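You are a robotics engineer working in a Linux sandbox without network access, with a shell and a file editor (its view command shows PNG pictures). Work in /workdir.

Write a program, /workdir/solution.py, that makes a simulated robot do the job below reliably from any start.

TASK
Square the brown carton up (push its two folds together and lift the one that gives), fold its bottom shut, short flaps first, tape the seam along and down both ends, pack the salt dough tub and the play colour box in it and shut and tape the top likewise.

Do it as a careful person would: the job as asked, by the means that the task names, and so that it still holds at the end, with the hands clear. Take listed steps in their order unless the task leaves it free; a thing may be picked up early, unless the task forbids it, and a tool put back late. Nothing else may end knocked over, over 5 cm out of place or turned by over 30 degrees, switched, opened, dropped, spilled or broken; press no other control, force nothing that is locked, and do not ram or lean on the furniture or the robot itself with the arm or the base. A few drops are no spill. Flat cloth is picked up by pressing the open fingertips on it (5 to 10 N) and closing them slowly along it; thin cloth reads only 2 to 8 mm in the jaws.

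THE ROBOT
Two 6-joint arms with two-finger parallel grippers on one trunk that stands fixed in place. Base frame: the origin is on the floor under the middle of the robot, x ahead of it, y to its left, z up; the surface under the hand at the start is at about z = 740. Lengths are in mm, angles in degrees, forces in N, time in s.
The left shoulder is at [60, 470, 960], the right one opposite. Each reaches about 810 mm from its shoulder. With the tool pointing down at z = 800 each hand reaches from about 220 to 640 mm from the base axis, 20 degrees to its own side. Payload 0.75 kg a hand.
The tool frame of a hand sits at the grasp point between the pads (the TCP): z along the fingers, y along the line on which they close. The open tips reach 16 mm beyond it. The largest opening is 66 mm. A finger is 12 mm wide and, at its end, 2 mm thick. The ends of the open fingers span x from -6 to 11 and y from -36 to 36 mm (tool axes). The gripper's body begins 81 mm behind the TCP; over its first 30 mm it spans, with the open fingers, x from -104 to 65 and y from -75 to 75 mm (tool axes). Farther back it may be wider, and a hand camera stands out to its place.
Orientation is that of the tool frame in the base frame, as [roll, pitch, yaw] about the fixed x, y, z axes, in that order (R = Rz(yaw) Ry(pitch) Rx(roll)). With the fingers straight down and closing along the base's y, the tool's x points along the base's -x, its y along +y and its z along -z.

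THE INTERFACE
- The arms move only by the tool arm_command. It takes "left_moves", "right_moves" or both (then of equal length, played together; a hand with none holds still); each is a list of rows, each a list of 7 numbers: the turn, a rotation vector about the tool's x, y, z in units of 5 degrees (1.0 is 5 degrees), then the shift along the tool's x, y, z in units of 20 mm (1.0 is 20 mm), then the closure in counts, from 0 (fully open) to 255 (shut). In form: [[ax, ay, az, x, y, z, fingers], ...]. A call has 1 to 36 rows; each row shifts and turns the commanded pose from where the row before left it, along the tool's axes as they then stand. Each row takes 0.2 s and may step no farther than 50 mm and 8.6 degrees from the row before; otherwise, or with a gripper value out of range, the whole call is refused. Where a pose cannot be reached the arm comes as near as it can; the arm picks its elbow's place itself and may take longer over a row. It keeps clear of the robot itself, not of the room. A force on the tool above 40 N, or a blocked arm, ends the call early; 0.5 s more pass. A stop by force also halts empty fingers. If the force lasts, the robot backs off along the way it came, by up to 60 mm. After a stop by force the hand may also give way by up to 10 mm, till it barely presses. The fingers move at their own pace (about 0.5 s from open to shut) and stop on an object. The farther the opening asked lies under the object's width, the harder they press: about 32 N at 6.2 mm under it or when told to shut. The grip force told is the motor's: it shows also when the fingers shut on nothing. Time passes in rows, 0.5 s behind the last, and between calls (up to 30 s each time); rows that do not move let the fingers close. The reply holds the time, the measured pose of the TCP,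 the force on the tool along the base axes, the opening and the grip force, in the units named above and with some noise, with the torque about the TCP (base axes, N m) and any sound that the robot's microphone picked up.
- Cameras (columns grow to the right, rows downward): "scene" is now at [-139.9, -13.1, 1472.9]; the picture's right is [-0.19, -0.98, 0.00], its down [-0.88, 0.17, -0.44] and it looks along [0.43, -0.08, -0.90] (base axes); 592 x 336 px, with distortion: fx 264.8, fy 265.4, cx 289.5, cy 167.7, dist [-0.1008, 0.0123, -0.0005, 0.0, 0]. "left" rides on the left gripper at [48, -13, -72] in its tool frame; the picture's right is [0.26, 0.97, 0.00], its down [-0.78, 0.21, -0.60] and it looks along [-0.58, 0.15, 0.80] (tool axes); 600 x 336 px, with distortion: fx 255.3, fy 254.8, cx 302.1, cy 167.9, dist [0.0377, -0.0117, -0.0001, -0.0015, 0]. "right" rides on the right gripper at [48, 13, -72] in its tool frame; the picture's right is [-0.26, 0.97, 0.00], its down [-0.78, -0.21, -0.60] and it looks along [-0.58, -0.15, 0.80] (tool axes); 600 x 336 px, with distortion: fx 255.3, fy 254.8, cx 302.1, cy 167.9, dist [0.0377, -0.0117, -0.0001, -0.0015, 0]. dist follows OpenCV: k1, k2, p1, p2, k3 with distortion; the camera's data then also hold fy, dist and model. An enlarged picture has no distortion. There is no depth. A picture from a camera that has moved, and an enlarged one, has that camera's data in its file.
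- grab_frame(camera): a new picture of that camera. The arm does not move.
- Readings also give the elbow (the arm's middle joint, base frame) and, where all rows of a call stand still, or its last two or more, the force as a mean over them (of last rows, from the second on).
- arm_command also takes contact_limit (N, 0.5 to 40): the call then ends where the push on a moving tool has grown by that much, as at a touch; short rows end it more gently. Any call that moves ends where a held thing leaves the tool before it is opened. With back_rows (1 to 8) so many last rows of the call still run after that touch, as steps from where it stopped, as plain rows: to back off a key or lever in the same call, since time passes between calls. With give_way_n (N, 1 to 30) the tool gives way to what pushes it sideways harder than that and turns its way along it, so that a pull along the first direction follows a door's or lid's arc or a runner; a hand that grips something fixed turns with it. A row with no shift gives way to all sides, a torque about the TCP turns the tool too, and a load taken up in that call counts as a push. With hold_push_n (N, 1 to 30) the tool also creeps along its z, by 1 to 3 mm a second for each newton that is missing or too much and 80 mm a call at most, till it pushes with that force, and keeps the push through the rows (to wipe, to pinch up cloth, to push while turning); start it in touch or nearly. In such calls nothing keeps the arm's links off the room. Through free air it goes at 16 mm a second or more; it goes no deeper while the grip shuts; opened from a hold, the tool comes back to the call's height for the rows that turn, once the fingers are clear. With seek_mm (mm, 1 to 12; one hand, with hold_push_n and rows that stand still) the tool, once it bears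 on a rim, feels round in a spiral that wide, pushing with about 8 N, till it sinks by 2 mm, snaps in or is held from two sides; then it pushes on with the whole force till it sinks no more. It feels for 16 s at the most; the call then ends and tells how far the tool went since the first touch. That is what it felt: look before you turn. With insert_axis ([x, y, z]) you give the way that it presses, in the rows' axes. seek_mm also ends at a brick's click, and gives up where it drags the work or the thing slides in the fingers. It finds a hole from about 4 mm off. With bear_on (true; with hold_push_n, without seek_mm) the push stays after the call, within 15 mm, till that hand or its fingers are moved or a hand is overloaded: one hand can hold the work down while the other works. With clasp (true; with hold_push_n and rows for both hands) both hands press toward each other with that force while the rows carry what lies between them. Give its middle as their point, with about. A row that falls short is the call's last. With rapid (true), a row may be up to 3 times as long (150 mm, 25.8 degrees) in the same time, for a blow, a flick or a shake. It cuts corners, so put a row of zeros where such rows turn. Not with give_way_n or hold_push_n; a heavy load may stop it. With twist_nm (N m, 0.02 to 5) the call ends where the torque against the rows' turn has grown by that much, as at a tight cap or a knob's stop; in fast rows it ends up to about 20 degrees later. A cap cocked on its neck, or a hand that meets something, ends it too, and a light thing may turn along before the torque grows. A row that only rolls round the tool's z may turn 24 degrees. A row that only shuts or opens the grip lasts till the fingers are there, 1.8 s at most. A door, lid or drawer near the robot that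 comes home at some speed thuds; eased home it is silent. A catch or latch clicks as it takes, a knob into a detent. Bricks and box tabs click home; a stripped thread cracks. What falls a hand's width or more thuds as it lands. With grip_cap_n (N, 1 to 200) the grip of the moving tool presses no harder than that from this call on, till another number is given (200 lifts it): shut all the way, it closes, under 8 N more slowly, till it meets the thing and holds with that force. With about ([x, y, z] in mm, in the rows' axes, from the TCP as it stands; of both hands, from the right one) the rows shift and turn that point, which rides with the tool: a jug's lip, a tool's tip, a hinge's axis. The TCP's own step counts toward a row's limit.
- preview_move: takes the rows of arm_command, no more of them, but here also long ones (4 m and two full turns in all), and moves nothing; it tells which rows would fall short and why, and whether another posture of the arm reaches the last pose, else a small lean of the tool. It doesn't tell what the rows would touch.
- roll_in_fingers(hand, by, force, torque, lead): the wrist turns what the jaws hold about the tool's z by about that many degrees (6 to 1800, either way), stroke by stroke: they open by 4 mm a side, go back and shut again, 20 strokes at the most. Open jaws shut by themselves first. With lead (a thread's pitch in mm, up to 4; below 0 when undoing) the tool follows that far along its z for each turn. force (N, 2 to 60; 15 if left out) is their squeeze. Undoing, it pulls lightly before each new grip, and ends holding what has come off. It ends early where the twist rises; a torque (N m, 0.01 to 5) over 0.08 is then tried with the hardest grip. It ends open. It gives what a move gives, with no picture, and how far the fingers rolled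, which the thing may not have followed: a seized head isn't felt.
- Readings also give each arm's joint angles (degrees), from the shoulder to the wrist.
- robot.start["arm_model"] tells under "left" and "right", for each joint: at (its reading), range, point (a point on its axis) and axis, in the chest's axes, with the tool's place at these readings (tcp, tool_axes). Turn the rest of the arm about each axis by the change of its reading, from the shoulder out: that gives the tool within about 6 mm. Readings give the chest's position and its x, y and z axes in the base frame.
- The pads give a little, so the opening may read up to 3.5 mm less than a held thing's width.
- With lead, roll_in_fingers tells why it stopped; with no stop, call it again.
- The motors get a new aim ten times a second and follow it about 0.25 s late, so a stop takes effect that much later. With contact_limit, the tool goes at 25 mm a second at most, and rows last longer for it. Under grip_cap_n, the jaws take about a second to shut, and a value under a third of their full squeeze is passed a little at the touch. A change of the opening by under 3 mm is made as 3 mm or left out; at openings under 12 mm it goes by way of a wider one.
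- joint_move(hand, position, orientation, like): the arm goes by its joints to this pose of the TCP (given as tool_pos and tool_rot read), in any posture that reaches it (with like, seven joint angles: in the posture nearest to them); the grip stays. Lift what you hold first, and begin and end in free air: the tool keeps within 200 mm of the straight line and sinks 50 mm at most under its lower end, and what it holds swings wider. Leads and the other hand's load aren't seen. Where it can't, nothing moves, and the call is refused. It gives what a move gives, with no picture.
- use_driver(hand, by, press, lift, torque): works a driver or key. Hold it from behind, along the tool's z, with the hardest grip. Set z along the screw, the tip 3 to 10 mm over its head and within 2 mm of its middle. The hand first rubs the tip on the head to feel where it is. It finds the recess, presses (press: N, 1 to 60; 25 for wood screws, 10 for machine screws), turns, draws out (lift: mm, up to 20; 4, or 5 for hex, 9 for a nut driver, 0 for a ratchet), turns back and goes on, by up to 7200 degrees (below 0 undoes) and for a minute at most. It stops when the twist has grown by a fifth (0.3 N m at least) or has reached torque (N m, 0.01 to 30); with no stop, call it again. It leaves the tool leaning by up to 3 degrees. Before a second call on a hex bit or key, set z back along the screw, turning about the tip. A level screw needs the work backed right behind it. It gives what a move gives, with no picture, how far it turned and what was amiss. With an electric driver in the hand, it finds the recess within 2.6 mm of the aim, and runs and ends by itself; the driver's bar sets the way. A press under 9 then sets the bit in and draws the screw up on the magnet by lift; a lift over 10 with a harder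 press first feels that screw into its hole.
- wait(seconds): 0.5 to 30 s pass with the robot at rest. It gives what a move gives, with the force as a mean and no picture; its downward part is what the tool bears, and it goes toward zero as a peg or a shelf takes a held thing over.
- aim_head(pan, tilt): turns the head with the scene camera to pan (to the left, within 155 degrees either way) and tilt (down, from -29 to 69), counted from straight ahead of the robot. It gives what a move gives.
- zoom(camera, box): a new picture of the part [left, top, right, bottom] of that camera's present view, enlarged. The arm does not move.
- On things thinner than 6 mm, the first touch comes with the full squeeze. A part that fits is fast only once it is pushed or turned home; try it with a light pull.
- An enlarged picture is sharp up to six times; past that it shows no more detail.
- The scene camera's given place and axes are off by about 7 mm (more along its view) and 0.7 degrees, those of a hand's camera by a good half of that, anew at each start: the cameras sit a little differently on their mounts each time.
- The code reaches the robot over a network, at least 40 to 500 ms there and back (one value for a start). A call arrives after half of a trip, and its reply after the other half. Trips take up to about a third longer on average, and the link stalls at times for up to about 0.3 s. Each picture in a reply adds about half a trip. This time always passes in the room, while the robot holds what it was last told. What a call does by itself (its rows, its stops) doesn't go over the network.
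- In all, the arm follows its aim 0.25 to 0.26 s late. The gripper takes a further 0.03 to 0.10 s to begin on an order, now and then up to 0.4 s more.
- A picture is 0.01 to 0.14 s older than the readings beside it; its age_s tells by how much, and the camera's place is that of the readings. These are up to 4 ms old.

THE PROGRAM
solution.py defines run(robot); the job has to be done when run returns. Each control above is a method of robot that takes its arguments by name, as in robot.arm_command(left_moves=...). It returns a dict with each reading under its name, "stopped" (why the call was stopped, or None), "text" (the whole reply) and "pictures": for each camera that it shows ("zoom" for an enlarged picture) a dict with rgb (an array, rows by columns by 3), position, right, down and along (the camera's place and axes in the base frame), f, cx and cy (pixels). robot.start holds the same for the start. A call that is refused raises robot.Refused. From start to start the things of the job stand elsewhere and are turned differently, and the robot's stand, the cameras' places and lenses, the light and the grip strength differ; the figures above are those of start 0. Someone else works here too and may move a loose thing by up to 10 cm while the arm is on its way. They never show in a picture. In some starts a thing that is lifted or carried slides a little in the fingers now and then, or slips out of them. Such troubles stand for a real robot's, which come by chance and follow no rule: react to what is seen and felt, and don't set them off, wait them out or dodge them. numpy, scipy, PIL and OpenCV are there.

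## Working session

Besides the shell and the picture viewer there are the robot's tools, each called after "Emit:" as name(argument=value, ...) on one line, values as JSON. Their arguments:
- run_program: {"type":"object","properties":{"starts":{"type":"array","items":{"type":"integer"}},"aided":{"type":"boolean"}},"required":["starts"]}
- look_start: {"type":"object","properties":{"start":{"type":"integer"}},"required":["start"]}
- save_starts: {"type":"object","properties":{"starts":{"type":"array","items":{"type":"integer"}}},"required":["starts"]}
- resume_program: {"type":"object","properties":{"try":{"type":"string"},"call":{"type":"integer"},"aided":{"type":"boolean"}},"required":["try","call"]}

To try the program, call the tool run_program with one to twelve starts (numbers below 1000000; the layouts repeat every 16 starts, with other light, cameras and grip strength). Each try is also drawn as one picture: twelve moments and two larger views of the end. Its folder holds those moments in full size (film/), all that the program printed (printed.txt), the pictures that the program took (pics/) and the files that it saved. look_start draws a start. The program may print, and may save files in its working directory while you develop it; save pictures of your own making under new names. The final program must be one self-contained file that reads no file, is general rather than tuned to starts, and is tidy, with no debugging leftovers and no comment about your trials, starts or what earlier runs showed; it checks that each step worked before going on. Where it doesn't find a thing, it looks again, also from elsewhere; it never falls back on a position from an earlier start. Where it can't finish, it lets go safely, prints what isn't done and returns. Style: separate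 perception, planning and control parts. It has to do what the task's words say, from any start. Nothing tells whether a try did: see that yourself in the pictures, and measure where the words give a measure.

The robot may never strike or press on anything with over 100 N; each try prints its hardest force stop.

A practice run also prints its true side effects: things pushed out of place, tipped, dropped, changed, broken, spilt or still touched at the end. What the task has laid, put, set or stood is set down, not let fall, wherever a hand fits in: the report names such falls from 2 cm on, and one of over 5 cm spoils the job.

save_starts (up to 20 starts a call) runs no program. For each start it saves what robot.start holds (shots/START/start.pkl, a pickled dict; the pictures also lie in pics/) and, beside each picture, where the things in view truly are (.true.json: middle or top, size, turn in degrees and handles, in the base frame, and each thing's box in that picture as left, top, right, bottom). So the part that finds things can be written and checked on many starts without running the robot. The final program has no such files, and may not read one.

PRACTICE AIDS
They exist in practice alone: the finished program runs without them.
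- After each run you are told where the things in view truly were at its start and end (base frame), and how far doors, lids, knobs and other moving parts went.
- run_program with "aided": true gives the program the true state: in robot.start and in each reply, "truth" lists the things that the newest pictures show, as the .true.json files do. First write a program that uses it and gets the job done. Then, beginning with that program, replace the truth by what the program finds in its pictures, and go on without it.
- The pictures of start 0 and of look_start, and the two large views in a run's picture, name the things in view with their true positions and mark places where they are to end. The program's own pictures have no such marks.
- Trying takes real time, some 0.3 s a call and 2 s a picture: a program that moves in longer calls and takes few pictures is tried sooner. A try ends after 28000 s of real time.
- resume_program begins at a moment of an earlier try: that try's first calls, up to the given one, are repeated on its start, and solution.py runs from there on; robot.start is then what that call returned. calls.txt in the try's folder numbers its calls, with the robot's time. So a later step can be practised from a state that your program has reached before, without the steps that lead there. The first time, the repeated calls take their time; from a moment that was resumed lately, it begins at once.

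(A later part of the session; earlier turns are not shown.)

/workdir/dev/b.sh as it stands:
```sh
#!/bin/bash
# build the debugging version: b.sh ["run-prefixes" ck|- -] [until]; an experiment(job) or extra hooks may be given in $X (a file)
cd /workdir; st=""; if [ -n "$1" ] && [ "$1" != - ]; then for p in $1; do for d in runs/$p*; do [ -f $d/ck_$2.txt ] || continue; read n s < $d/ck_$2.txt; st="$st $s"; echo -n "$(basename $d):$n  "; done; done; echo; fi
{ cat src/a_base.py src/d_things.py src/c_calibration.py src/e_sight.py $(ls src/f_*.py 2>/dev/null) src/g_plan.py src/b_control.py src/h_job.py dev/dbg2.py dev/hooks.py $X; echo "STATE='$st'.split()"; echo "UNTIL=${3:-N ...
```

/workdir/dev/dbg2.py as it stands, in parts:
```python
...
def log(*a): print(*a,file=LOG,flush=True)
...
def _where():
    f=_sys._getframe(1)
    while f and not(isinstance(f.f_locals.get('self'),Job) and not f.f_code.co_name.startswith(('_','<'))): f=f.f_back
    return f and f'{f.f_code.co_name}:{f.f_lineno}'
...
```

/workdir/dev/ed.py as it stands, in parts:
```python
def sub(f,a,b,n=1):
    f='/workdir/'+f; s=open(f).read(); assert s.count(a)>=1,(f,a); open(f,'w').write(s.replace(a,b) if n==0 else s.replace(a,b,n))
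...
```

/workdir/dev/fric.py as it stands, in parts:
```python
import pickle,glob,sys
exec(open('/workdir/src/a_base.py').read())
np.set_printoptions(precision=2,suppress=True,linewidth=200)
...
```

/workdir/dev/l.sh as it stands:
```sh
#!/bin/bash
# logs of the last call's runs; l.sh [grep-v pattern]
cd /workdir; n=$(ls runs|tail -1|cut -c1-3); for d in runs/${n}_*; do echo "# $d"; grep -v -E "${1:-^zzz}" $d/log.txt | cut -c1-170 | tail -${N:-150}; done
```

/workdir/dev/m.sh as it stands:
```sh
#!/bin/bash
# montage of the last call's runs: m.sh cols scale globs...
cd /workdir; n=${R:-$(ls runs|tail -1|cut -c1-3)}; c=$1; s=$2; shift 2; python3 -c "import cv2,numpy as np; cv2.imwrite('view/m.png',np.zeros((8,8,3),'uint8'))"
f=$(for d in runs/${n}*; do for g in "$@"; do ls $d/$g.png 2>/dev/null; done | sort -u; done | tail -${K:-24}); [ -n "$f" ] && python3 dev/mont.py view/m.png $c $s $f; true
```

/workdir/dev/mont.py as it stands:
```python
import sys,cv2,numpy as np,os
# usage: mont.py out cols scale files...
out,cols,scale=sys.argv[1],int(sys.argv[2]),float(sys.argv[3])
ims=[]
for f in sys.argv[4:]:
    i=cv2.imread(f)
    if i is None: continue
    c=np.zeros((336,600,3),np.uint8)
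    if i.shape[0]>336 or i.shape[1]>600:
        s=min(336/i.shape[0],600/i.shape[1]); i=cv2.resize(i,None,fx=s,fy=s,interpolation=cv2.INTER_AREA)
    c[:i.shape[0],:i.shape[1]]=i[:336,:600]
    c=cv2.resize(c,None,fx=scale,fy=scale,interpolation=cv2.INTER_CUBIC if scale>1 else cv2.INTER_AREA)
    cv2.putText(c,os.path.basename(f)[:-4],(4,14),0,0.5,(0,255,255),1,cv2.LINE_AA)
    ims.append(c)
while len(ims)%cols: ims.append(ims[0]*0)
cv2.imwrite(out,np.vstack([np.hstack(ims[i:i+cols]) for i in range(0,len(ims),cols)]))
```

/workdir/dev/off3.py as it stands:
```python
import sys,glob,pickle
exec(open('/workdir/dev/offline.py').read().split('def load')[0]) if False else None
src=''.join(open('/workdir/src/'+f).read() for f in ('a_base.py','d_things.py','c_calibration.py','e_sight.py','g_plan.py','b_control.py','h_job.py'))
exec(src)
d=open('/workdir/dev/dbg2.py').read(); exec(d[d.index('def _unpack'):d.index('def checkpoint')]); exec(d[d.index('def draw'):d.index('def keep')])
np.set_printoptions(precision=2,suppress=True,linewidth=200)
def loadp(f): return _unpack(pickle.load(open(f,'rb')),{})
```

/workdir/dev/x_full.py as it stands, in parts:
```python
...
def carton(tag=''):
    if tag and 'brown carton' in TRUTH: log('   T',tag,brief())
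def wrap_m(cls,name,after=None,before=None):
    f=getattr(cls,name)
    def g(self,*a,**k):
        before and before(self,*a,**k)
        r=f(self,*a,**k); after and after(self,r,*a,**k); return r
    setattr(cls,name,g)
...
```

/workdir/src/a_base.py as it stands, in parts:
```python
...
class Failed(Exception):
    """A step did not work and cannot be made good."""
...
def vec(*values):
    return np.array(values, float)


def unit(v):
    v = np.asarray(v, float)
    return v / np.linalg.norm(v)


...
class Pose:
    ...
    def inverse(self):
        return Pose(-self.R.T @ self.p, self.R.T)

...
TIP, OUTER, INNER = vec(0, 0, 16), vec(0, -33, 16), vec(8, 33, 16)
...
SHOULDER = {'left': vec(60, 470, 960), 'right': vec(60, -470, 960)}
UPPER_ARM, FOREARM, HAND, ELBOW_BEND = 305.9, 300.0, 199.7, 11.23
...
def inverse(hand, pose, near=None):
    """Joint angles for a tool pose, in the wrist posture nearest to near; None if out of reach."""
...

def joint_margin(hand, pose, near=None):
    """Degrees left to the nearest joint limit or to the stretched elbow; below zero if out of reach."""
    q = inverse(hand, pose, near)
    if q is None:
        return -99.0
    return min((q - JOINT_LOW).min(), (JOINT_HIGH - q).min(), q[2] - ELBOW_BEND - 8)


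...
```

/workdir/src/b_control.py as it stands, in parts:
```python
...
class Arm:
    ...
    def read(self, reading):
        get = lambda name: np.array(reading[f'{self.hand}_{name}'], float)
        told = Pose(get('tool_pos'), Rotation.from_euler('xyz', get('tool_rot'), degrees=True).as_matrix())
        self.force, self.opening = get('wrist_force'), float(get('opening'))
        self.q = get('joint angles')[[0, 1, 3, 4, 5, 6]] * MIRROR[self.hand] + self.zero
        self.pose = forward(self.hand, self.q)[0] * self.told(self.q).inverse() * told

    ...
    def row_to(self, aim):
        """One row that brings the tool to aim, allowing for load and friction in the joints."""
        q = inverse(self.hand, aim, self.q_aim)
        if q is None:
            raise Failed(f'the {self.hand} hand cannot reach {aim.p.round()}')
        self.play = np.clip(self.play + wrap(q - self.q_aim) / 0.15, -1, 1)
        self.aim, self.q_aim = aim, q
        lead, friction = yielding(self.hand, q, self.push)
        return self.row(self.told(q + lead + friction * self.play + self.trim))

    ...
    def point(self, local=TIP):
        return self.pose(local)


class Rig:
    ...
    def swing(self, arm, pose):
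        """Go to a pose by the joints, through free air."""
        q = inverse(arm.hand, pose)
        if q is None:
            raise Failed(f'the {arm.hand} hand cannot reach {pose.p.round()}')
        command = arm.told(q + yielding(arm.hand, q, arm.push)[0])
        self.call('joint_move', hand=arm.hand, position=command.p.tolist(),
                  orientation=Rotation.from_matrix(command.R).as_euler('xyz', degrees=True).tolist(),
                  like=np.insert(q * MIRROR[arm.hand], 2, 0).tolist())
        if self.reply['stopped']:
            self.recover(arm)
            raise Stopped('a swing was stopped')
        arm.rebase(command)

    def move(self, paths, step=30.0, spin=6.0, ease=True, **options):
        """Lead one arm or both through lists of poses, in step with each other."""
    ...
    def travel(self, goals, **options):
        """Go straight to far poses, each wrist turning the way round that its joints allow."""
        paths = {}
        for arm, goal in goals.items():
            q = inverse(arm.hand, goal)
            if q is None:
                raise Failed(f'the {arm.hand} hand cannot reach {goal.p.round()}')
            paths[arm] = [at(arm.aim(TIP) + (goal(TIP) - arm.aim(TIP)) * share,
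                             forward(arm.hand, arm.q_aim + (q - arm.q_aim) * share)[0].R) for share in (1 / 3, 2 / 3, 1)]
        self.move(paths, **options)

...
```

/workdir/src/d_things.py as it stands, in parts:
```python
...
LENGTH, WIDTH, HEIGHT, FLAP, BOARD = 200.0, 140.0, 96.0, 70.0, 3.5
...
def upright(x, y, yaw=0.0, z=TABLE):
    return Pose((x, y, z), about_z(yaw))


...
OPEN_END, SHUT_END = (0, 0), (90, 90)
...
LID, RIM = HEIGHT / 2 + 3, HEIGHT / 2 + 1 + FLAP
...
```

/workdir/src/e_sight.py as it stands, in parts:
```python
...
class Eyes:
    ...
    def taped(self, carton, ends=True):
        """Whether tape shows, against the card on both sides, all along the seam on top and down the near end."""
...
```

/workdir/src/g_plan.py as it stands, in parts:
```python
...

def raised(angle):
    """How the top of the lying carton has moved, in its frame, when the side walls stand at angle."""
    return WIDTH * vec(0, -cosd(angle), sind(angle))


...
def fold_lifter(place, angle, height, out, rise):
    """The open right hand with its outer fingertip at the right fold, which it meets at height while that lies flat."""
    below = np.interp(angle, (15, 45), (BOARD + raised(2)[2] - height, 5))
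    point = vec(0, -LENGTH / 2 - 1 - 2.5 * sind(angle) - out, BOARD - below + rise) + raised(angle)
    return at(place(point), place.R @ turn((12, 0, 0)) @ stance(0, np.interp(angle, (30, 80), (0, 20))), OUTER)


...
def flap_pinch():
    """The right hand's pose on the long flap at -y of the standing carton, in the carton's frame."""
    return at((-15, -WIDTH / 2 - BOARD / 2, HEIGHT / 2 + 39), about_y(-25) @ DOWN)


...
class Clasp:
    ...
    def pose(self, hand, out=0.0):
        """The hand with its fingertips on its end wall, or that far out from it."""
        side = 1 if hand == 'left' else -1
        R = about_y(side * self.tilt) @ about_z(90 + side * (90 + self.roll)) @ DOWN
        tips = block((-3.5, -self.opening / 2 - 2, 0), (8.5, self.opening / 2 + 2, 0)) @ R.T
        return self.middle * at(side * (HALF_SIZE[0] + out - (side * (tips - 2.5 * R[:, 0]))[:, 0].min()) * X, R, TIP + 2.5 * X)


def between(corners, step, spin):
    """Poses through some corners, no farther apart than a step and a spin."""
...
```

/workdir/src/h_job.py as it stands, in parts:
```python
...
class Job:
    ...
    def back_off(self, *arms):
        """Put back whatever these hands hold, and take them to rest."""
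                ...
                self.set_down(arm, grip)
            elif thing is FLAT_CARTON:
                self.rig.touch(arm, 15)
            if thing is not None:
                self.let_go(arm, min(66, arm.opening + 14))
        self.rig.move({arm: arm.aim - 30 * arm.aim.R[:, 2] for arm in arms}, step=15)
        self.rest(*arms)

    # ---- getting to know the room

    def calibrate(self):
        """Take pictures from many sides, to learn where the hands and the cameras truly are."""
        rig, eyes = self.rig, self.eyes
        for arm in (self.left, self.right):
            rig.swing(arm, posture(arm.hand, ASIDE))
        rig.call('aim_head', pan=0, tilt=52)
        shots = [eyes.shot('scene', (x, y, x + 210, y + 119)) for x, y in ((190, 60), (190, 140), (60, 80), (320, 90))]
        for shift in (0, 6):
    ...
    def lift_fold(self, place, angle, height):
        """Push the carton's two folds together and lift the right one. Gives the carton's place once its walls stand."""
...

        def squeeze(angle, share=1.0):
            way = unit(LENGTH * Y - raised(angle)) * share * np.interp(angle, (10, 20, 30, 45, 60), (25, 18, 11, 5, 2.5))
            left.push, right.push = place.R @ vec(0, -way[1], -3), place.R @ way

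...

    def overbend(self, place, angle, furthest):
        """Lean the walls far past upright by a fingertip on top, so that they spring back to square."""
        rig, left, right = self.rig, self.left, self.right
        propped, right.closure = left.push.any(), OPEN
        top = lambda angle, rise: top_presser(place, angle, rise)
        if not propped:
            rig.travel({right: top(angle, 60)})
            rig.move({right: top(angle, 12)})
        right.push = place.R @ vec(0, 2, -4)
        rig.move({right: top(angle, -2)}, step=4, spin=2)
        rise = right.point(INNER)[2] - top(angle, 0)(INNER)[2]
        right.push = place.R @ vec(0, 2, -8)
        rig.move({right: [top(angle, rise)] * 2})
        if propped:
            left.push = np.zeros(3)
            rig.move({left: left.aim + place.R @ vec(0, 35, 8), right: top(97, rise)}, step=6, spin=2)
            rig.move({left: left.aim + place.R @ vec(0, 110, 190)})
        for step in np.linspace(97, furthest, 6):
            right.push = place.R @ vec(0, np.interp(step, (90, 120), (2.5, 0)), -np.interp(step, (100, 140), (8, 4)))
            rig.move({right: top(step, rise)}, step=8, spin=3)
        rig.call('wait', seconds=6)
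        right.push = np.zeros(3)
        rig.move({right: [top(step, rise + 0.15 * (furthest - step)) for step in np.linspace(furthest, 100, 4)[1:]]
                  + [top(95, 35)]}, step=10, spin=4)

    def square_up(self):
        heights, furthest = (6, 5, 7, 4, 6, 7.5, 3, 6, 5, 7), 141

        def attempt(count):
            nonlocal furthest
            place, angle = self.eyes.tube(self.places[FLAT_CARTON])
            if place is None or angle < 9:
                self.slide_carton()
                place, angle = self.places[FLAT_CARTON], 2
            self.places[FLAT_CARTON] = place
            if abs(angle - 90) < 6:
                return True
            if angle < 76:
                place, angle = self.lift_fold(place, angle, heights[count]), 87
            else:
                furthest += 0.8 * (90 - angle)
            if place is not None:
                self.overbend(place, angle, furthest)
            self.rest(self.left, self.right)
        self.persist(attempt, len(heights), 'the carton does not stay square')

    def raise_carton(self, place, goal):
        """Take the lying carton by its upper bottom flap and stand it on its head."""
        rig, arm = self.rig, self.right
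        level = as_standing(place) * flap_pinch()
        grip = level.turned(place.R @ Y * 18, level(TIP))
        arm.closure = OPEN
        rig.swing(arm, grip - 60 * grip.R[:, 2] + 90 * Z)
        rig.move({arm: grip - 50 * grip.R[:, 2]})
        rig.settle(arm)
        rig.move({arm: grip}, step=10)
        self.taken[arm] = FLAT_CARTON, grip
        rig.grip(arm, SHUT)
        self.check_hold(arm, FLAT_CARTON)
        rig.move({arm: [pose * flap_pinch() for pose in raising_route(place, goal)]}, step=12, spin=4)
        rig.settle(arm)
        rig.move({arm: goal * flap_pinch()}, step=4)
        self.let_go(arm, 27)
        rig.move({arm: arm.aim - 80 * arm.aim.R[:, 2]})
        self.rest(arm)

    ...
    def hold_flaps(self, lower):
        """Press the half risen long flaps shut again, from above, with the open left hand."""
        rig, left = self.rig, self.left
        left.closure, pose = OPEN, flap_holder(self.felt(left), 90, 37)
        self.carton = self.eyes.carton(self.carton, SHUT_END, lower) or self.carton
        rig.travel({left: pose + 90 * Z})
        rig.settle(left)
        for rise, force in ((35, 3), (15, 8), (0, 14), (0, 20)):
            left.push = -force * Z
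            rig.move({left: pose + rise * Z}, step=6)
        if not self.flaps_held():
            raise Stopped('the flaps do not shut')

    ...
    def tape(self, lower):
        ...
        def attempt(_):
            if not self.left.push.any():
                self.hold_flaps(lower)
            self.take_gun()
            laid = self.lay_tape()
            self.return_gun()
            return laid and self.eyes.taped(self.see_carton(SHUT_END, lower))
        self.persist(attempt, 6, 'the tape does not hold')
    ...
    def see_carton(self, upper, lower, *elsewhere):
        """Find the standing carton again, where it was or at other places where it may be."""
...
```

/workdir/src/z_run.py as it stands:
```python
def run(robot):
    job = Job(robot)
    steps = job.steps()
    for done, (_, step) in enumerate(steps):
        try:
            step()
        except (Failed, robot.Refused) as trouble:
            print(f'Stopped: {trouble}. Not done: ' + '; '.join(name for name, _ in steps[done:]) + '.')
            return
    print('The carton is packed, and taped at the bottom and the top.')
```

Emit:
resume_program(try="114_start1", call=112, aided=true)

```text
start 1: the program ran to its end; ended at 209 s after 38 calls; force stops 0; side effects: parcel right is still touched; parcel back is still touched; parcel left is still touched; picture: runs/117_start1/film.png
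truly, at the start (base frame, mm): brown carton middle [351.0, -128.0, 742.0], turned -100.0 degrees; salt dough tub middle [336.0, 49.0, 771.0], turned 167.0 degrees; brown carton inside top [309.0, -121.0, 813.0], turned -100.0 degrees; play colour box middle [486.0, 142.0, 765.0], turned 160.0 degrees; brown carton left wall middle [356.0, -99.0, 748.0], turned to 2.0 degrees (shut 90.0, open 0.0); brown carton left bottom flap middle [277.0, -85.0, 748.0], turned to 0.0 degrees (shut 90.0, open 0.0); brown carton front bottom flap middle [268.0, -114.0, 742.0], turned to 0.0 degrees (shut 90.0, open 0.0); brown carton back wall middle [326.0, -266.0, 751.0], turned to 178.0 degrees (shut 90.0, open 0.0); brown carton back bottom flap middle [244.0, -251.0, 751.0], turned to 0.0 degrees (shut 90.0, open 0.0); brown carton left top flap middle [435.0, -113.0, 748.0], turned to 0.0 degrees (shut 90.0, open 0.0); brown carton front top flap middle [433.0, -143.0, 742.0], turned to 0.0 degrees (shut 90.0, open 0.0); brown carton back top flap middle [409.0, -281.0, 751.0], turned to 0.0 degrees (shut 90.0, open 0.0); pin cap middle [373.0, 300.0, 749.0], turned 90.0 degrees; noodle die middle [278.0, 300.0, 747.0], turned 90.0 degrees; carton leaflet middle [599.0, -149.0, 873.0], turned -92.0 degrees; press piston middle [478.0, 295.0, 777.0], turned 90.0 degrees
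truly, at the end (base frame, mm): brown carton middle [375.0, -81.0, 742.0], turned -88.0 degrees; salt dough tub middle [358.0, 228.0, 771.0], turned 167.0 degrees; play colour box middle [476.0, 202.0, 765.0], turned -178.0 degrees; brown carton left wall middle [372.0, 15.0, 815.0], turned to 85.1 degrees (shut 90.0, open 0.0); brown carton back wall middle [375.0, -94.0, 886.0], turned to 94.9 degrees (shut 90.0, open 0.0); brown carton right wall middle [378.0, -189.0, 813.0], turned to 85.1 degrees (shut 90.0, open 0.0); brown carton left top flap middle [452.0, 17.0, 815.0], turned to 0.0 degrees (shut 90.0, open 0.0); brown carton left bottom flap middle [292.0, 12.0, 815.0], turned to 0.0 degrees (shut 90.0, open 0.0); brown carton back bottom flap middle [291.0, -96.0, 886.0], turned to 0.0 degrees (shut 90.0, open 0.0); brown carton back top flap middle [459.0, -91.0, 886.0], turned to 0.0 degrees (shut 90.0, open 0.0); brown carton right bottom flap middle [298.0, -191.0, 813.0], turned to 0.1 degrees (shut 90.0, open 0.0); brown carton right top flap middle [458.0, -187.0, 813.0], turned to -0.0 degrees (shut 90.0, open 0.0); brown carton front top flap middle [458.0, -78.0, 742.0], turned to 0.1 degrees (shut 90.0, open 0.0); brown carton front bottom flap middle [291.0, -83.0, 743.0], turned to 0.1 degrees (shut 90.0, open 0.0); carton leaflet middle [599.0, -149.0, 873.0], turned -92.0 degrees; pin cap middle [373.0, 300.0, 749.0], turned 90.0 degrees
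truly, parts that move: brown carton left wall turns from 90 (shut) to 0 (open) degrees: 2 at the start, 2 to 85.1 on the way, 85.1 at the end; brown carton left bottom flap turns from 90 (shut) to 0 (open) degrees: 0 at the start, 0 to 0 on the way, 0 at the end; brown carton front bottom flap turns from 90 (shut) to 0 (open) degrees: 0 at the start, 0 to 0.1 on the way, 0.1 at the end; brown carton back wall turns from 90 (shut) to 0 (open) degrees: 178 at the start, 94.9 to 178 on the way, 94.9 at the end; brown carton back bottom flap turns from 90 (shut) to 0 (open) degrees: 0 at the start, 0 to 0 on the way, 0 at the end; brown carton left top flap turns from 90 (shut) to 0 (open) degrees: 0 at the start, 0 to 0 on the way, 0 at the end; brown carton front top flap turns from 90 (shut) to 0 (open) degrees: 0 at the start, 0 to 0.1 on the way, 0.1 at the end; brown carton back top flap turns from 90 (shut) to 0 (open) degrees: 0 at the start, 0 to 0 on the way, 0 at the end
```

```bash
cd /workdir && dev/l.sh; dev/m.sh 2 0.9 '*_L'
```

```text
# runs/117_start1
   113 fit tube [370.1 -83.9   0.5  -8.3] ('true', array([377., -82.,   0.]))
   T  ([377.0, -82.0, 742.0], -90.0, 0) lw=2
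a2 f3 L [  5.8 104.2  -0. ] R [   0.2 -238.4    6.7] Fy 10 -3 y 3 tilt 0 lw 2.0 e [0.1 2.6 0.6]
a2 f6 L [  5.4 102.3   0.1] R [   0.2 -236.6    6.4] Fy 11 -5 y 4 tilt 0 lw 2.0 e [-0.3  4.3  0.5]
a8 f6 L [  3.4 100.6   0.1] R [   0.9 -238.    21.9] Fy 9 -4 y 2 tilt 3 lw 2.0 e [0.4 2.  1.4]
a14 f6 L [  3.2 100.2   0.1] R [   0.8 -237.    35.5] Fy 9 -4 y 2 tilt 5 lw 2.0 e [0.6 0.4 0.6]
a14 f10 L [ 3.1 99.7  0.2] R [   1.  -237.2   36.8] Fy 13 -8 y 2 tilt 5 lw 2.0 e [0.7 0.3 1.7]
a14 f14 L [ 3.  99.5  0.3] R [   1.8 -236.8   37.3] Fy 16 -10 y 2 tilt 5 lw 2.0 e [1.3 0.7 2.2]
a14 f18 L [ 2.5 98.7  0.5] R [   0.3 -235.1   38.1] Fy 17 -14 y 1 tilt 0 lw 14.5 e [-0.5  2.4  2.9]
a20 f18 L [ 2.3 98.4  0.5] R [  -0.6 -231.3   50.6] Fy 17 -13 y -0 tilt 0 lw 20.0 e [-1.5  2.1  1.8]
a30 f11 L [ 1.7 98.1  0.3] R [  -0.3 -222.1   71.5] Fy 9 -8 y -0 tilt 0 lw 29.4 e [-0.8  1.4  1.5]
a45 f5 L [-1.4 99.5  0.1] R [  -0.6 -204.3   97.7] Fy 0 -1 y 1 tilt 0 lw 41.2 e [-0.7 -2.5  0.1]
a60 f2.5 L [  1.9 102.3   0.1] R [   1.7 -176.6  121.2] Fy -2 -4 y 3 tilt 0 lw 55.0 e [ 1.7 -3.4  1.3]
a75 f2.5 L [  2.1 102.4   0.2] R [   2.  -141.2  138.5] Fy 0 -8 y 3 tilt 0 lw 72.1 e [ 2.  -1.5  4.7]
a87 f2.5 L [  2.1 102.4   0.2] R [   2.9 -111.   145.1] Fy -0 -7 y 3 tilt 0 lw 85.1 e [ 2.7 -0.2  6.8]
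DONE 207.8
```

View /workdir/view/m.png

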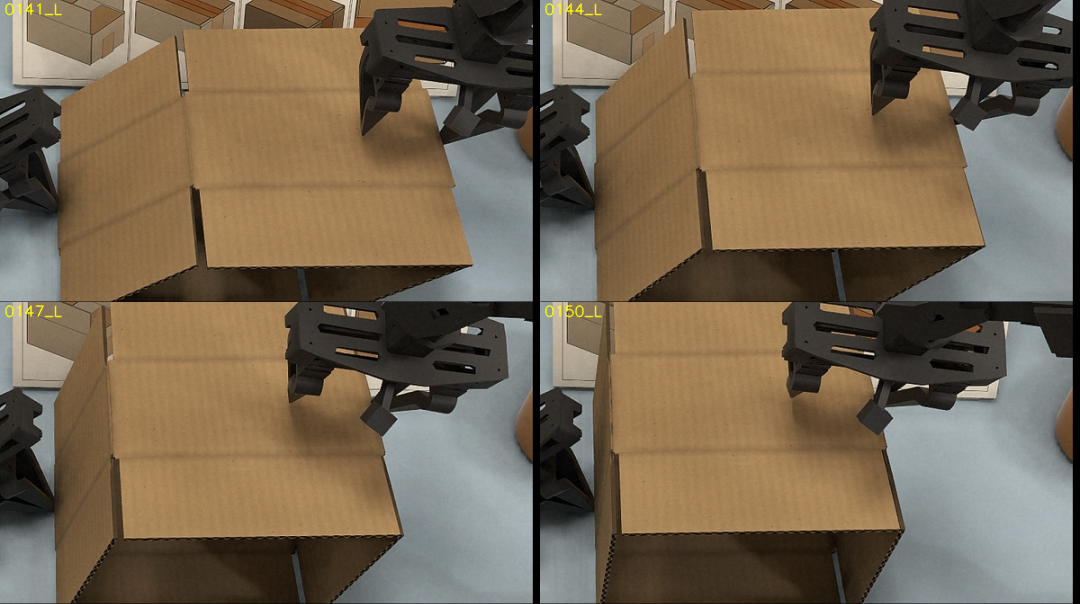

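```bash
cd /workdir; tail -12 runs/114_start0/log.txt | cut -c1-250; sed -n '655,664p' runs/114_start0/calls.txt | cut -c1-200; echo; grep -n -A8 "^   ! 440" runs/114_start1/log.txt | cut -c1-250; sed -n '436,441p' runs/114_start1/calls.txt | cut -c1-200; grep -E "G true|held tip" runs/114_start0/log.txt runs/114_start1/log.txt | cut -c1-130 | grep "G true"; cat runs/114_start0/printed.txt | head
```

```text
   ! 625 roll:1770 heard: snap
   held tip[-58. -18.  -5.] beta 56 play -0 twist -0
   G true tip[-52. -24.   2.] beta 55 play -0 twist -0 op 21.7 q [  8.  -3.  95.   1.  88. -42.]
   639 fit carton [339.3 -98.8 139.6   5.9] ('true', array([347. , -98.7, 859. , 138. ]))
   640 taped False
   T taped [347 -99 859 138]  t90
   641 fit carton [339.8 -99.7 139.1   6.3] ('true', array([347. , -98.7, 859. , 138. ]))
   648 see gun S [ 438.6 -435.1   -5.9]  err [-6.4 -0.1 -0.9]
   650 see gun H [ 442.5 -438.1   -5.3]  err [-2.5 -3.1 -0.3]
   ! 663 take_gun:1724 stopped in row 12 (right hand): the held thing left the tool; the commanded pose is now the measured one
CRASH Failed('the tape does not hold') [('<lambda>', 1938), ('tape', 1836), ('persist', 1284)]
   T crash [ 347 -101  859  138]  t90
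655 1287.5 s arm_command
656 1289.3 s arm_command
657 1290.4 s arm_command
658 1294.3 s arm_command
659 1295.4 s arm_command
660 1296.5 s arm_command
661 1297.6 s arm_command
662 1299.2 s arm_command
663 1303.0 s arm_command
664 1304.3 s arm_command

71:   ! 440 return_gun:1743 heard: thud stopped in row 24 (right hand): the held thing left the tool; the commanded pose is now the measured one
72-   440 BACK OFF ('return_gun:1743', ('stopped in row 24 (right hand): the held thing left the tool; the commanded pose is now 
73-   T back [ 324 -103  859  137]  t90
74-   448 fit carton [ 316.9 -104.1  139.3    5.9] ('true', array([ 323.9, -102.5,  859. ,  137. ]))
75-   454 see gun S [ 273.3 -466.4   55.7]  err [-18.7  10.6  -6.3]
76-   456 see gun H [ 282.5 -469.8   57.1]  err [-9.5  7.2 -4.9]
77-   held tip[-58. -18.  -5.] beta 45 play -0 twist -0
78-   G true tip[-51. -20.  -4.] beta 44 play -0 twist -3 op 21.8 q [  9.  -3.  94.   1.  89. -41.]
79-   ! 472 roll:1770 heard: rip
436 772.5 s arm_command
437 776.7 s arm_command
438 783.6 s arm_command
439 783.9 s zoom
440 790.0 s arm_command
441 790.4 s grab_frame
runs/114_start0/log.txt:   G true tip[-38. -23.   2.] beta 46 play -0 twist 2 op 21.7 q [  9.  -3.  94.   0.  89. -38.]
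runs/114_start0/log.txt:   G true tip[-41. -23.   2.] beta 50 play 1 twist -2 op 21.7 q [  8.  -3.  94.   0.  89. -38.]
runs/114_start0/log.txt:   G true tip[-39. -23.   0.] beta 52 play 0 twist 1 op 21.7 q [  9.  -3.  94.   0.  89. -41.]
runs/114_start0/log.txt:   G true tip[-41. -23.   0.] beta 52 play 1 twist -2 op 21.7 q [  8.  -3.  94.   1.  89. -41.]
runs/114_start0/log.txt:   G true tip[-39. -23.   0.] beta 46 play 0 twist 1 op 21.7 q [  9.  -3.  94.   0.  89. -41.]
runs/114_start0/log.txt:   G true tip[-42. -24.   0.] beta 49 play 1 twist -5 op 21.7 q [  8.  -3.  94.   0.  89. -40.]
runs/114_start0/log.txt:   G true tip[-39. -23.  -0.] beta 47 play 1 twist 0 op 21.7 q [  9.  -4.  95.  -0.  88. -40.]
runs/114_start0/log.txt:   G true tip[-42. -24.   1.] beta 48 play 1 twist -1 op 21.7 q [  9.  -3.  94.   0.  88. -40.]
runs/114_start0/log.txt:   G true tip[-41. -23.   1.] beta 45 play 0 twist 2 op 21.7 q [  9.  -3.  94.   0.  89. -41.]
runs/114_start0/log.txt:   G true tip[-52. -24.   2.] beta 55 play -0 twist -0 op 21.7 q [  8.  -3.  95.   1.  88. -42.]
runs/114_start1/log.txt:   G true tip[-46. -21.  -3.] beta 46 play -0 twist 0 op 21.8 q [  9.  -3.  94.   0.  89. -38.]
runs/114_start1/log.txt:   G true tip[-47. -20.  -2.] beta 52 play 0 twist -2 op 21.8 q [  9.  -3.  94.   1.  89. -38.]
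runs/114_start1/log.txt:   G true tip[-43. -20.  -2.] beta 51 play 0 twist 1 op 21.8 q [  8.  -3.  94.   0.  89. -42.]
runs/114_start1/log.txt:   G true tip[-48. -20.  -2.] beta 52 play 1 twist -1 op 21.8 q [  8.  -3.  94.   1.  89. -42.]
runs/114_start1/log.txt:   G true tip[-51. -20.  -4.] beta 44 play -0 twist -3 op 21.8 q [  9.  -3.  94.   1.  89. -41.]
runs/114_start1/log.txt:   G true tip[-58. -21.  -2.] beta 46 play 1 twist 1 op 21.8 q [  8.  -3.  95.   1.  89. -42.]
runs/114_start1/log.txt:   G true tip[-44. -21.  -3.] beta 47 play -0 twist -2 op 21.8 q [  8.  -3.  94.   1.  89. -41.]
runs/114_start1/log.txt:   G true tip[-46. -20.  -1.] beta 51 play 1 twist 1 op 21.8 q [  8.  -3.  94.   1.  88. -41.]
runs/114_start1/log.txt:   G true tip[-41. -20.  -1.] beta 48 play -0 twist 1 op 21.8 q [  8.  -3.  94.  -0.  89. -41.]
runs/114_start1/log.txt:   G true tip[-44. -20.  -1.] beta 50 play 0 twist -1 op 21.8 q [  8.  -3.  95.   1.  88. -41.]
runs/114_start1/log.txt:   G true tip[-43. -21.  -2.] beta 46 play 1 twist -2 op 21.8 q [  8.  -3.  94.   0.  89. -40.]
runs/114_start1/log.txt:   G true tip[-45. -20.  -1.] beta 48 play 1 twist -3 op 21.8 q [  8.  -3.  94.   1.  89. -40.]
```

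```bash
cd /workdir && python3 - <<'E'
import sys; sys.path.insert(0,'dev')
from ed import *
between('src/h_job.py','        def squeeze(angle, share=1.0):','    def overbend(self','''        def squeeze(angle, force):
            way = unit(LENGTH * Y - raised(angle)) * force
            left.push, right.push = place.R @ vec(0, -way[1], -3), place.R @ (way - np.interp(angle, (20, 45), (0, 1.5)) * Z)
            rig.move({left: [prop(LENGTH / 2, angle=angle)] * 2, right: [lifter(angle)] * 2}, step=8, spin=3)
            span = lambda one, other: np.linalg.norm(one(TIP) - other(OUTER))
            return span(left.pose, right.pose) - span(left.aim, right.aim)

        squeeze(angle, 3)
        first, path = squeeze(angle, 6), [angle]
        place = place + place.R @ Y * (place.inverse()(left.point())[1] - LENGTH / 2 - 1)
        for step, force in (stage for stage in SQUEEZE if stage[0] > angle):
            path.append(step)
            if not -16 < squeeze(step, force) < first + (5.5 if step <= 30 else 20):
                break
        else:
            return place
        for step in sorted(set(path[:-1]), reverse=True):
            squeeze(step, 4)
        left.push, right.push = np.zeros(3), np.zeros(3)
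        rig.move({left: left.aim + place.R @ vec(0, 8, 16), right: right.aim - place.R @ Y * 15}, step=6)
        rig.move({left: left.aim + place.R @ vec(0, 70, 150), right: right.aim + 120 * Z})
        return None

''')
sub('src/g_plan.py','''def raised(angle):''','''SQUEEZE = ((8, 6), (14, 6), (14, 10), (14, 14), (14, 18), (14, 22), (20, 19), (30, 13), (45, 8.5), (60, 7), (75, 6), (87, 5.5))


def raised(angle):''')
sub('src/g_plan.py',"below = np.interp(angle, (15, 45), (BOARD + raised(2)[2] - height, 5))","below = BOARD + raised(2)[2] - height + np.interp(angle, (15, 45, 75), (0, 3, 5))")
sub('src/h_job.py',"heights, furthest = (6, 5, 7, 4, 6, 7.5, 3, 6, 5, 7), 141","heights, furthest = (6, 5, 7.5, 4, 6.5, 8.5, 3, 6, 5, 7), 141")
sub('src/h_job.py',"self.lift_fold(place, angle, heights[count]), 87","self.lift_fold(place, angle, heights[count] if angle < 9 else -2), 87")
sub('src/h_job.py',"        rig.move({arm: arm.aim - 80 * arm.aim.R[:, 2]})\n","        rig.move({arm: arm.aim + 55 * Z})\n")
sub('src/h_job.py',"            return laid and self.eyes.taped(self.see_carton(SHUT_END, lower))","            self.carton = self.eyes.carton(self.carton, SHUT_END, lower) or self.carton\n            return laid and self.eyes.taped(self.carton)")
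sub('src/a_base.py','''def joint_margin(''','''def within_reach(hand, pose):
    """The pose itself or, if the arm is too short for it, the nearest one that it reaches."""
    wrist = pose.p - pose.R[:, 2] * HAND - SHOULDER[hand]
    return pose - unit(wrist) * max(0, np.linalg.norm(wrist) - UPPER_ARM - FOREARM + 2.5)


def joint_margin(''')
sub('src/b_control.py','''        q = inverse(self.hand, aim, self.q_aim)
        if q is None:
            raise Failed(f'the {self.hand} hand cannot reach {aim.p.round()}')
''','''        q = inverse(self.hand, within_reach(self.hand, aim), self.q_aim)
''')
sub('src/b_control.py','''        q = inverse(arm.hand, pose)
        if q is None:
            raise Failed(f'the {arm.hand} hand cannot reach {pose.p.round()}')
''','''        q = inverse(arm.hand, within_reach(arm.hand, pose))
''')
sub('src/b_control.py','''            q = inverse(arm.hand, goal)
            if q is None:
                raise Failed(f'the {arm.hand} hand cannot reach {goal.p.round()}')
''','''            q = inverse(arm.hand, within_reach(arm.hand, goal))
''')
sub('src/z_run.py','''            print(f'Stopped''','''            job.give_up()
            print(f'Stopped''')
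sub('src/h_job.py','''    # ---- getting to know the room
''','''    def give_up(self):
        """Let go of everything safely, as far as that can be done."""
        for _ in range(3):
            try:
                return self.back_off(self.left, self.right)
            except (Failed, self.rig.robot.Refused):
                continue

    # ---- getting to know the room
''')
E
cat >> dev/x_full.py <<'E'
_wr=within_reach
def within_reach(h,p):
    r=_wr(h,p); d=np.linalg.norm(r.p-p.p)
    if d>3 and D.get('wr')!=_where(): D['wr']=_where(); log('   REACH',h,_where(),round(d))
    return r
def _sq(self,r,place,angle,height):
    log('  ',D['calls'],'lift_fold',round(angle),height,'->','up' if r else 'NO')
wrap_m(Job,'lift_fold',after=_sq)
E
cat > /tmp/t2.py <<'E'
exec(open('/workdir/dev/off3.py').read())
for x in (330,350,368):
  for dy in (0,):
    g=upright(x,-115,135)+RIM*Z; p=g*flap_pinch()
    print(x,[round(joint_margin('right',p+h*Z),1) for h in (0,12,30,55)], p.p, np.linalg.norm(p.p-p.R[:,2]*HAND-SHOULDER['right']))
import glob
for f in sorted(glob.glob('/workdir/runs/114_*/*_taped.pkl')):
    v,t,a,T,r=loadp(f); e=object.__new__(Eyes); e.tints=t; e.zoom=lambda *a:v
    print(f[-22:],e.taped(a[0]),e.taped(a[0]+a[0].R@Y*12),e.taped(a[0]+a[0].R@Y*-12),e.taped(a[0]*upright(0,0,90,0)))
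E
python3 /tmp/t2.py
```

```text
330 [np.float64(35.9), np.float64(36.2), np.float64(34.8), np.float64(30.3)] [396.12 -79.65 960.5 ] 546.7532074609034
350 [np.float64(32.0), np.float64(32.1), np.float64(30.6), np.float64(24.6)] [416.12 -79.65 960.5 ] 561.40100593717
368 [np.float64(27.9), np.float64(26.4), np.float64(22.2), np.float64(14.2)] [434.12 -79.65 960.5 ] 574.8599021552112
_start0/0331_taped.pkl True True True False
_start0/0407_taped.pkl True True True False
_start0/0481_taped.pkl True True True False
_start0/0560_taped.pkl True True True False
_start0/0640_taped.pkl True True True False
_start1/0376_taped.pkl True True True False
_start1/0516_taped.pkl True True True False
_start1/0594_taped.pkl True True True False
_start1/0666_taped.pkl True True True False
_start1/0739_taped.pkl True True True False
```

```bash
cd /workdir && X=dev/x_full.py dev/b.sh - -
```

```text
(no output)
```

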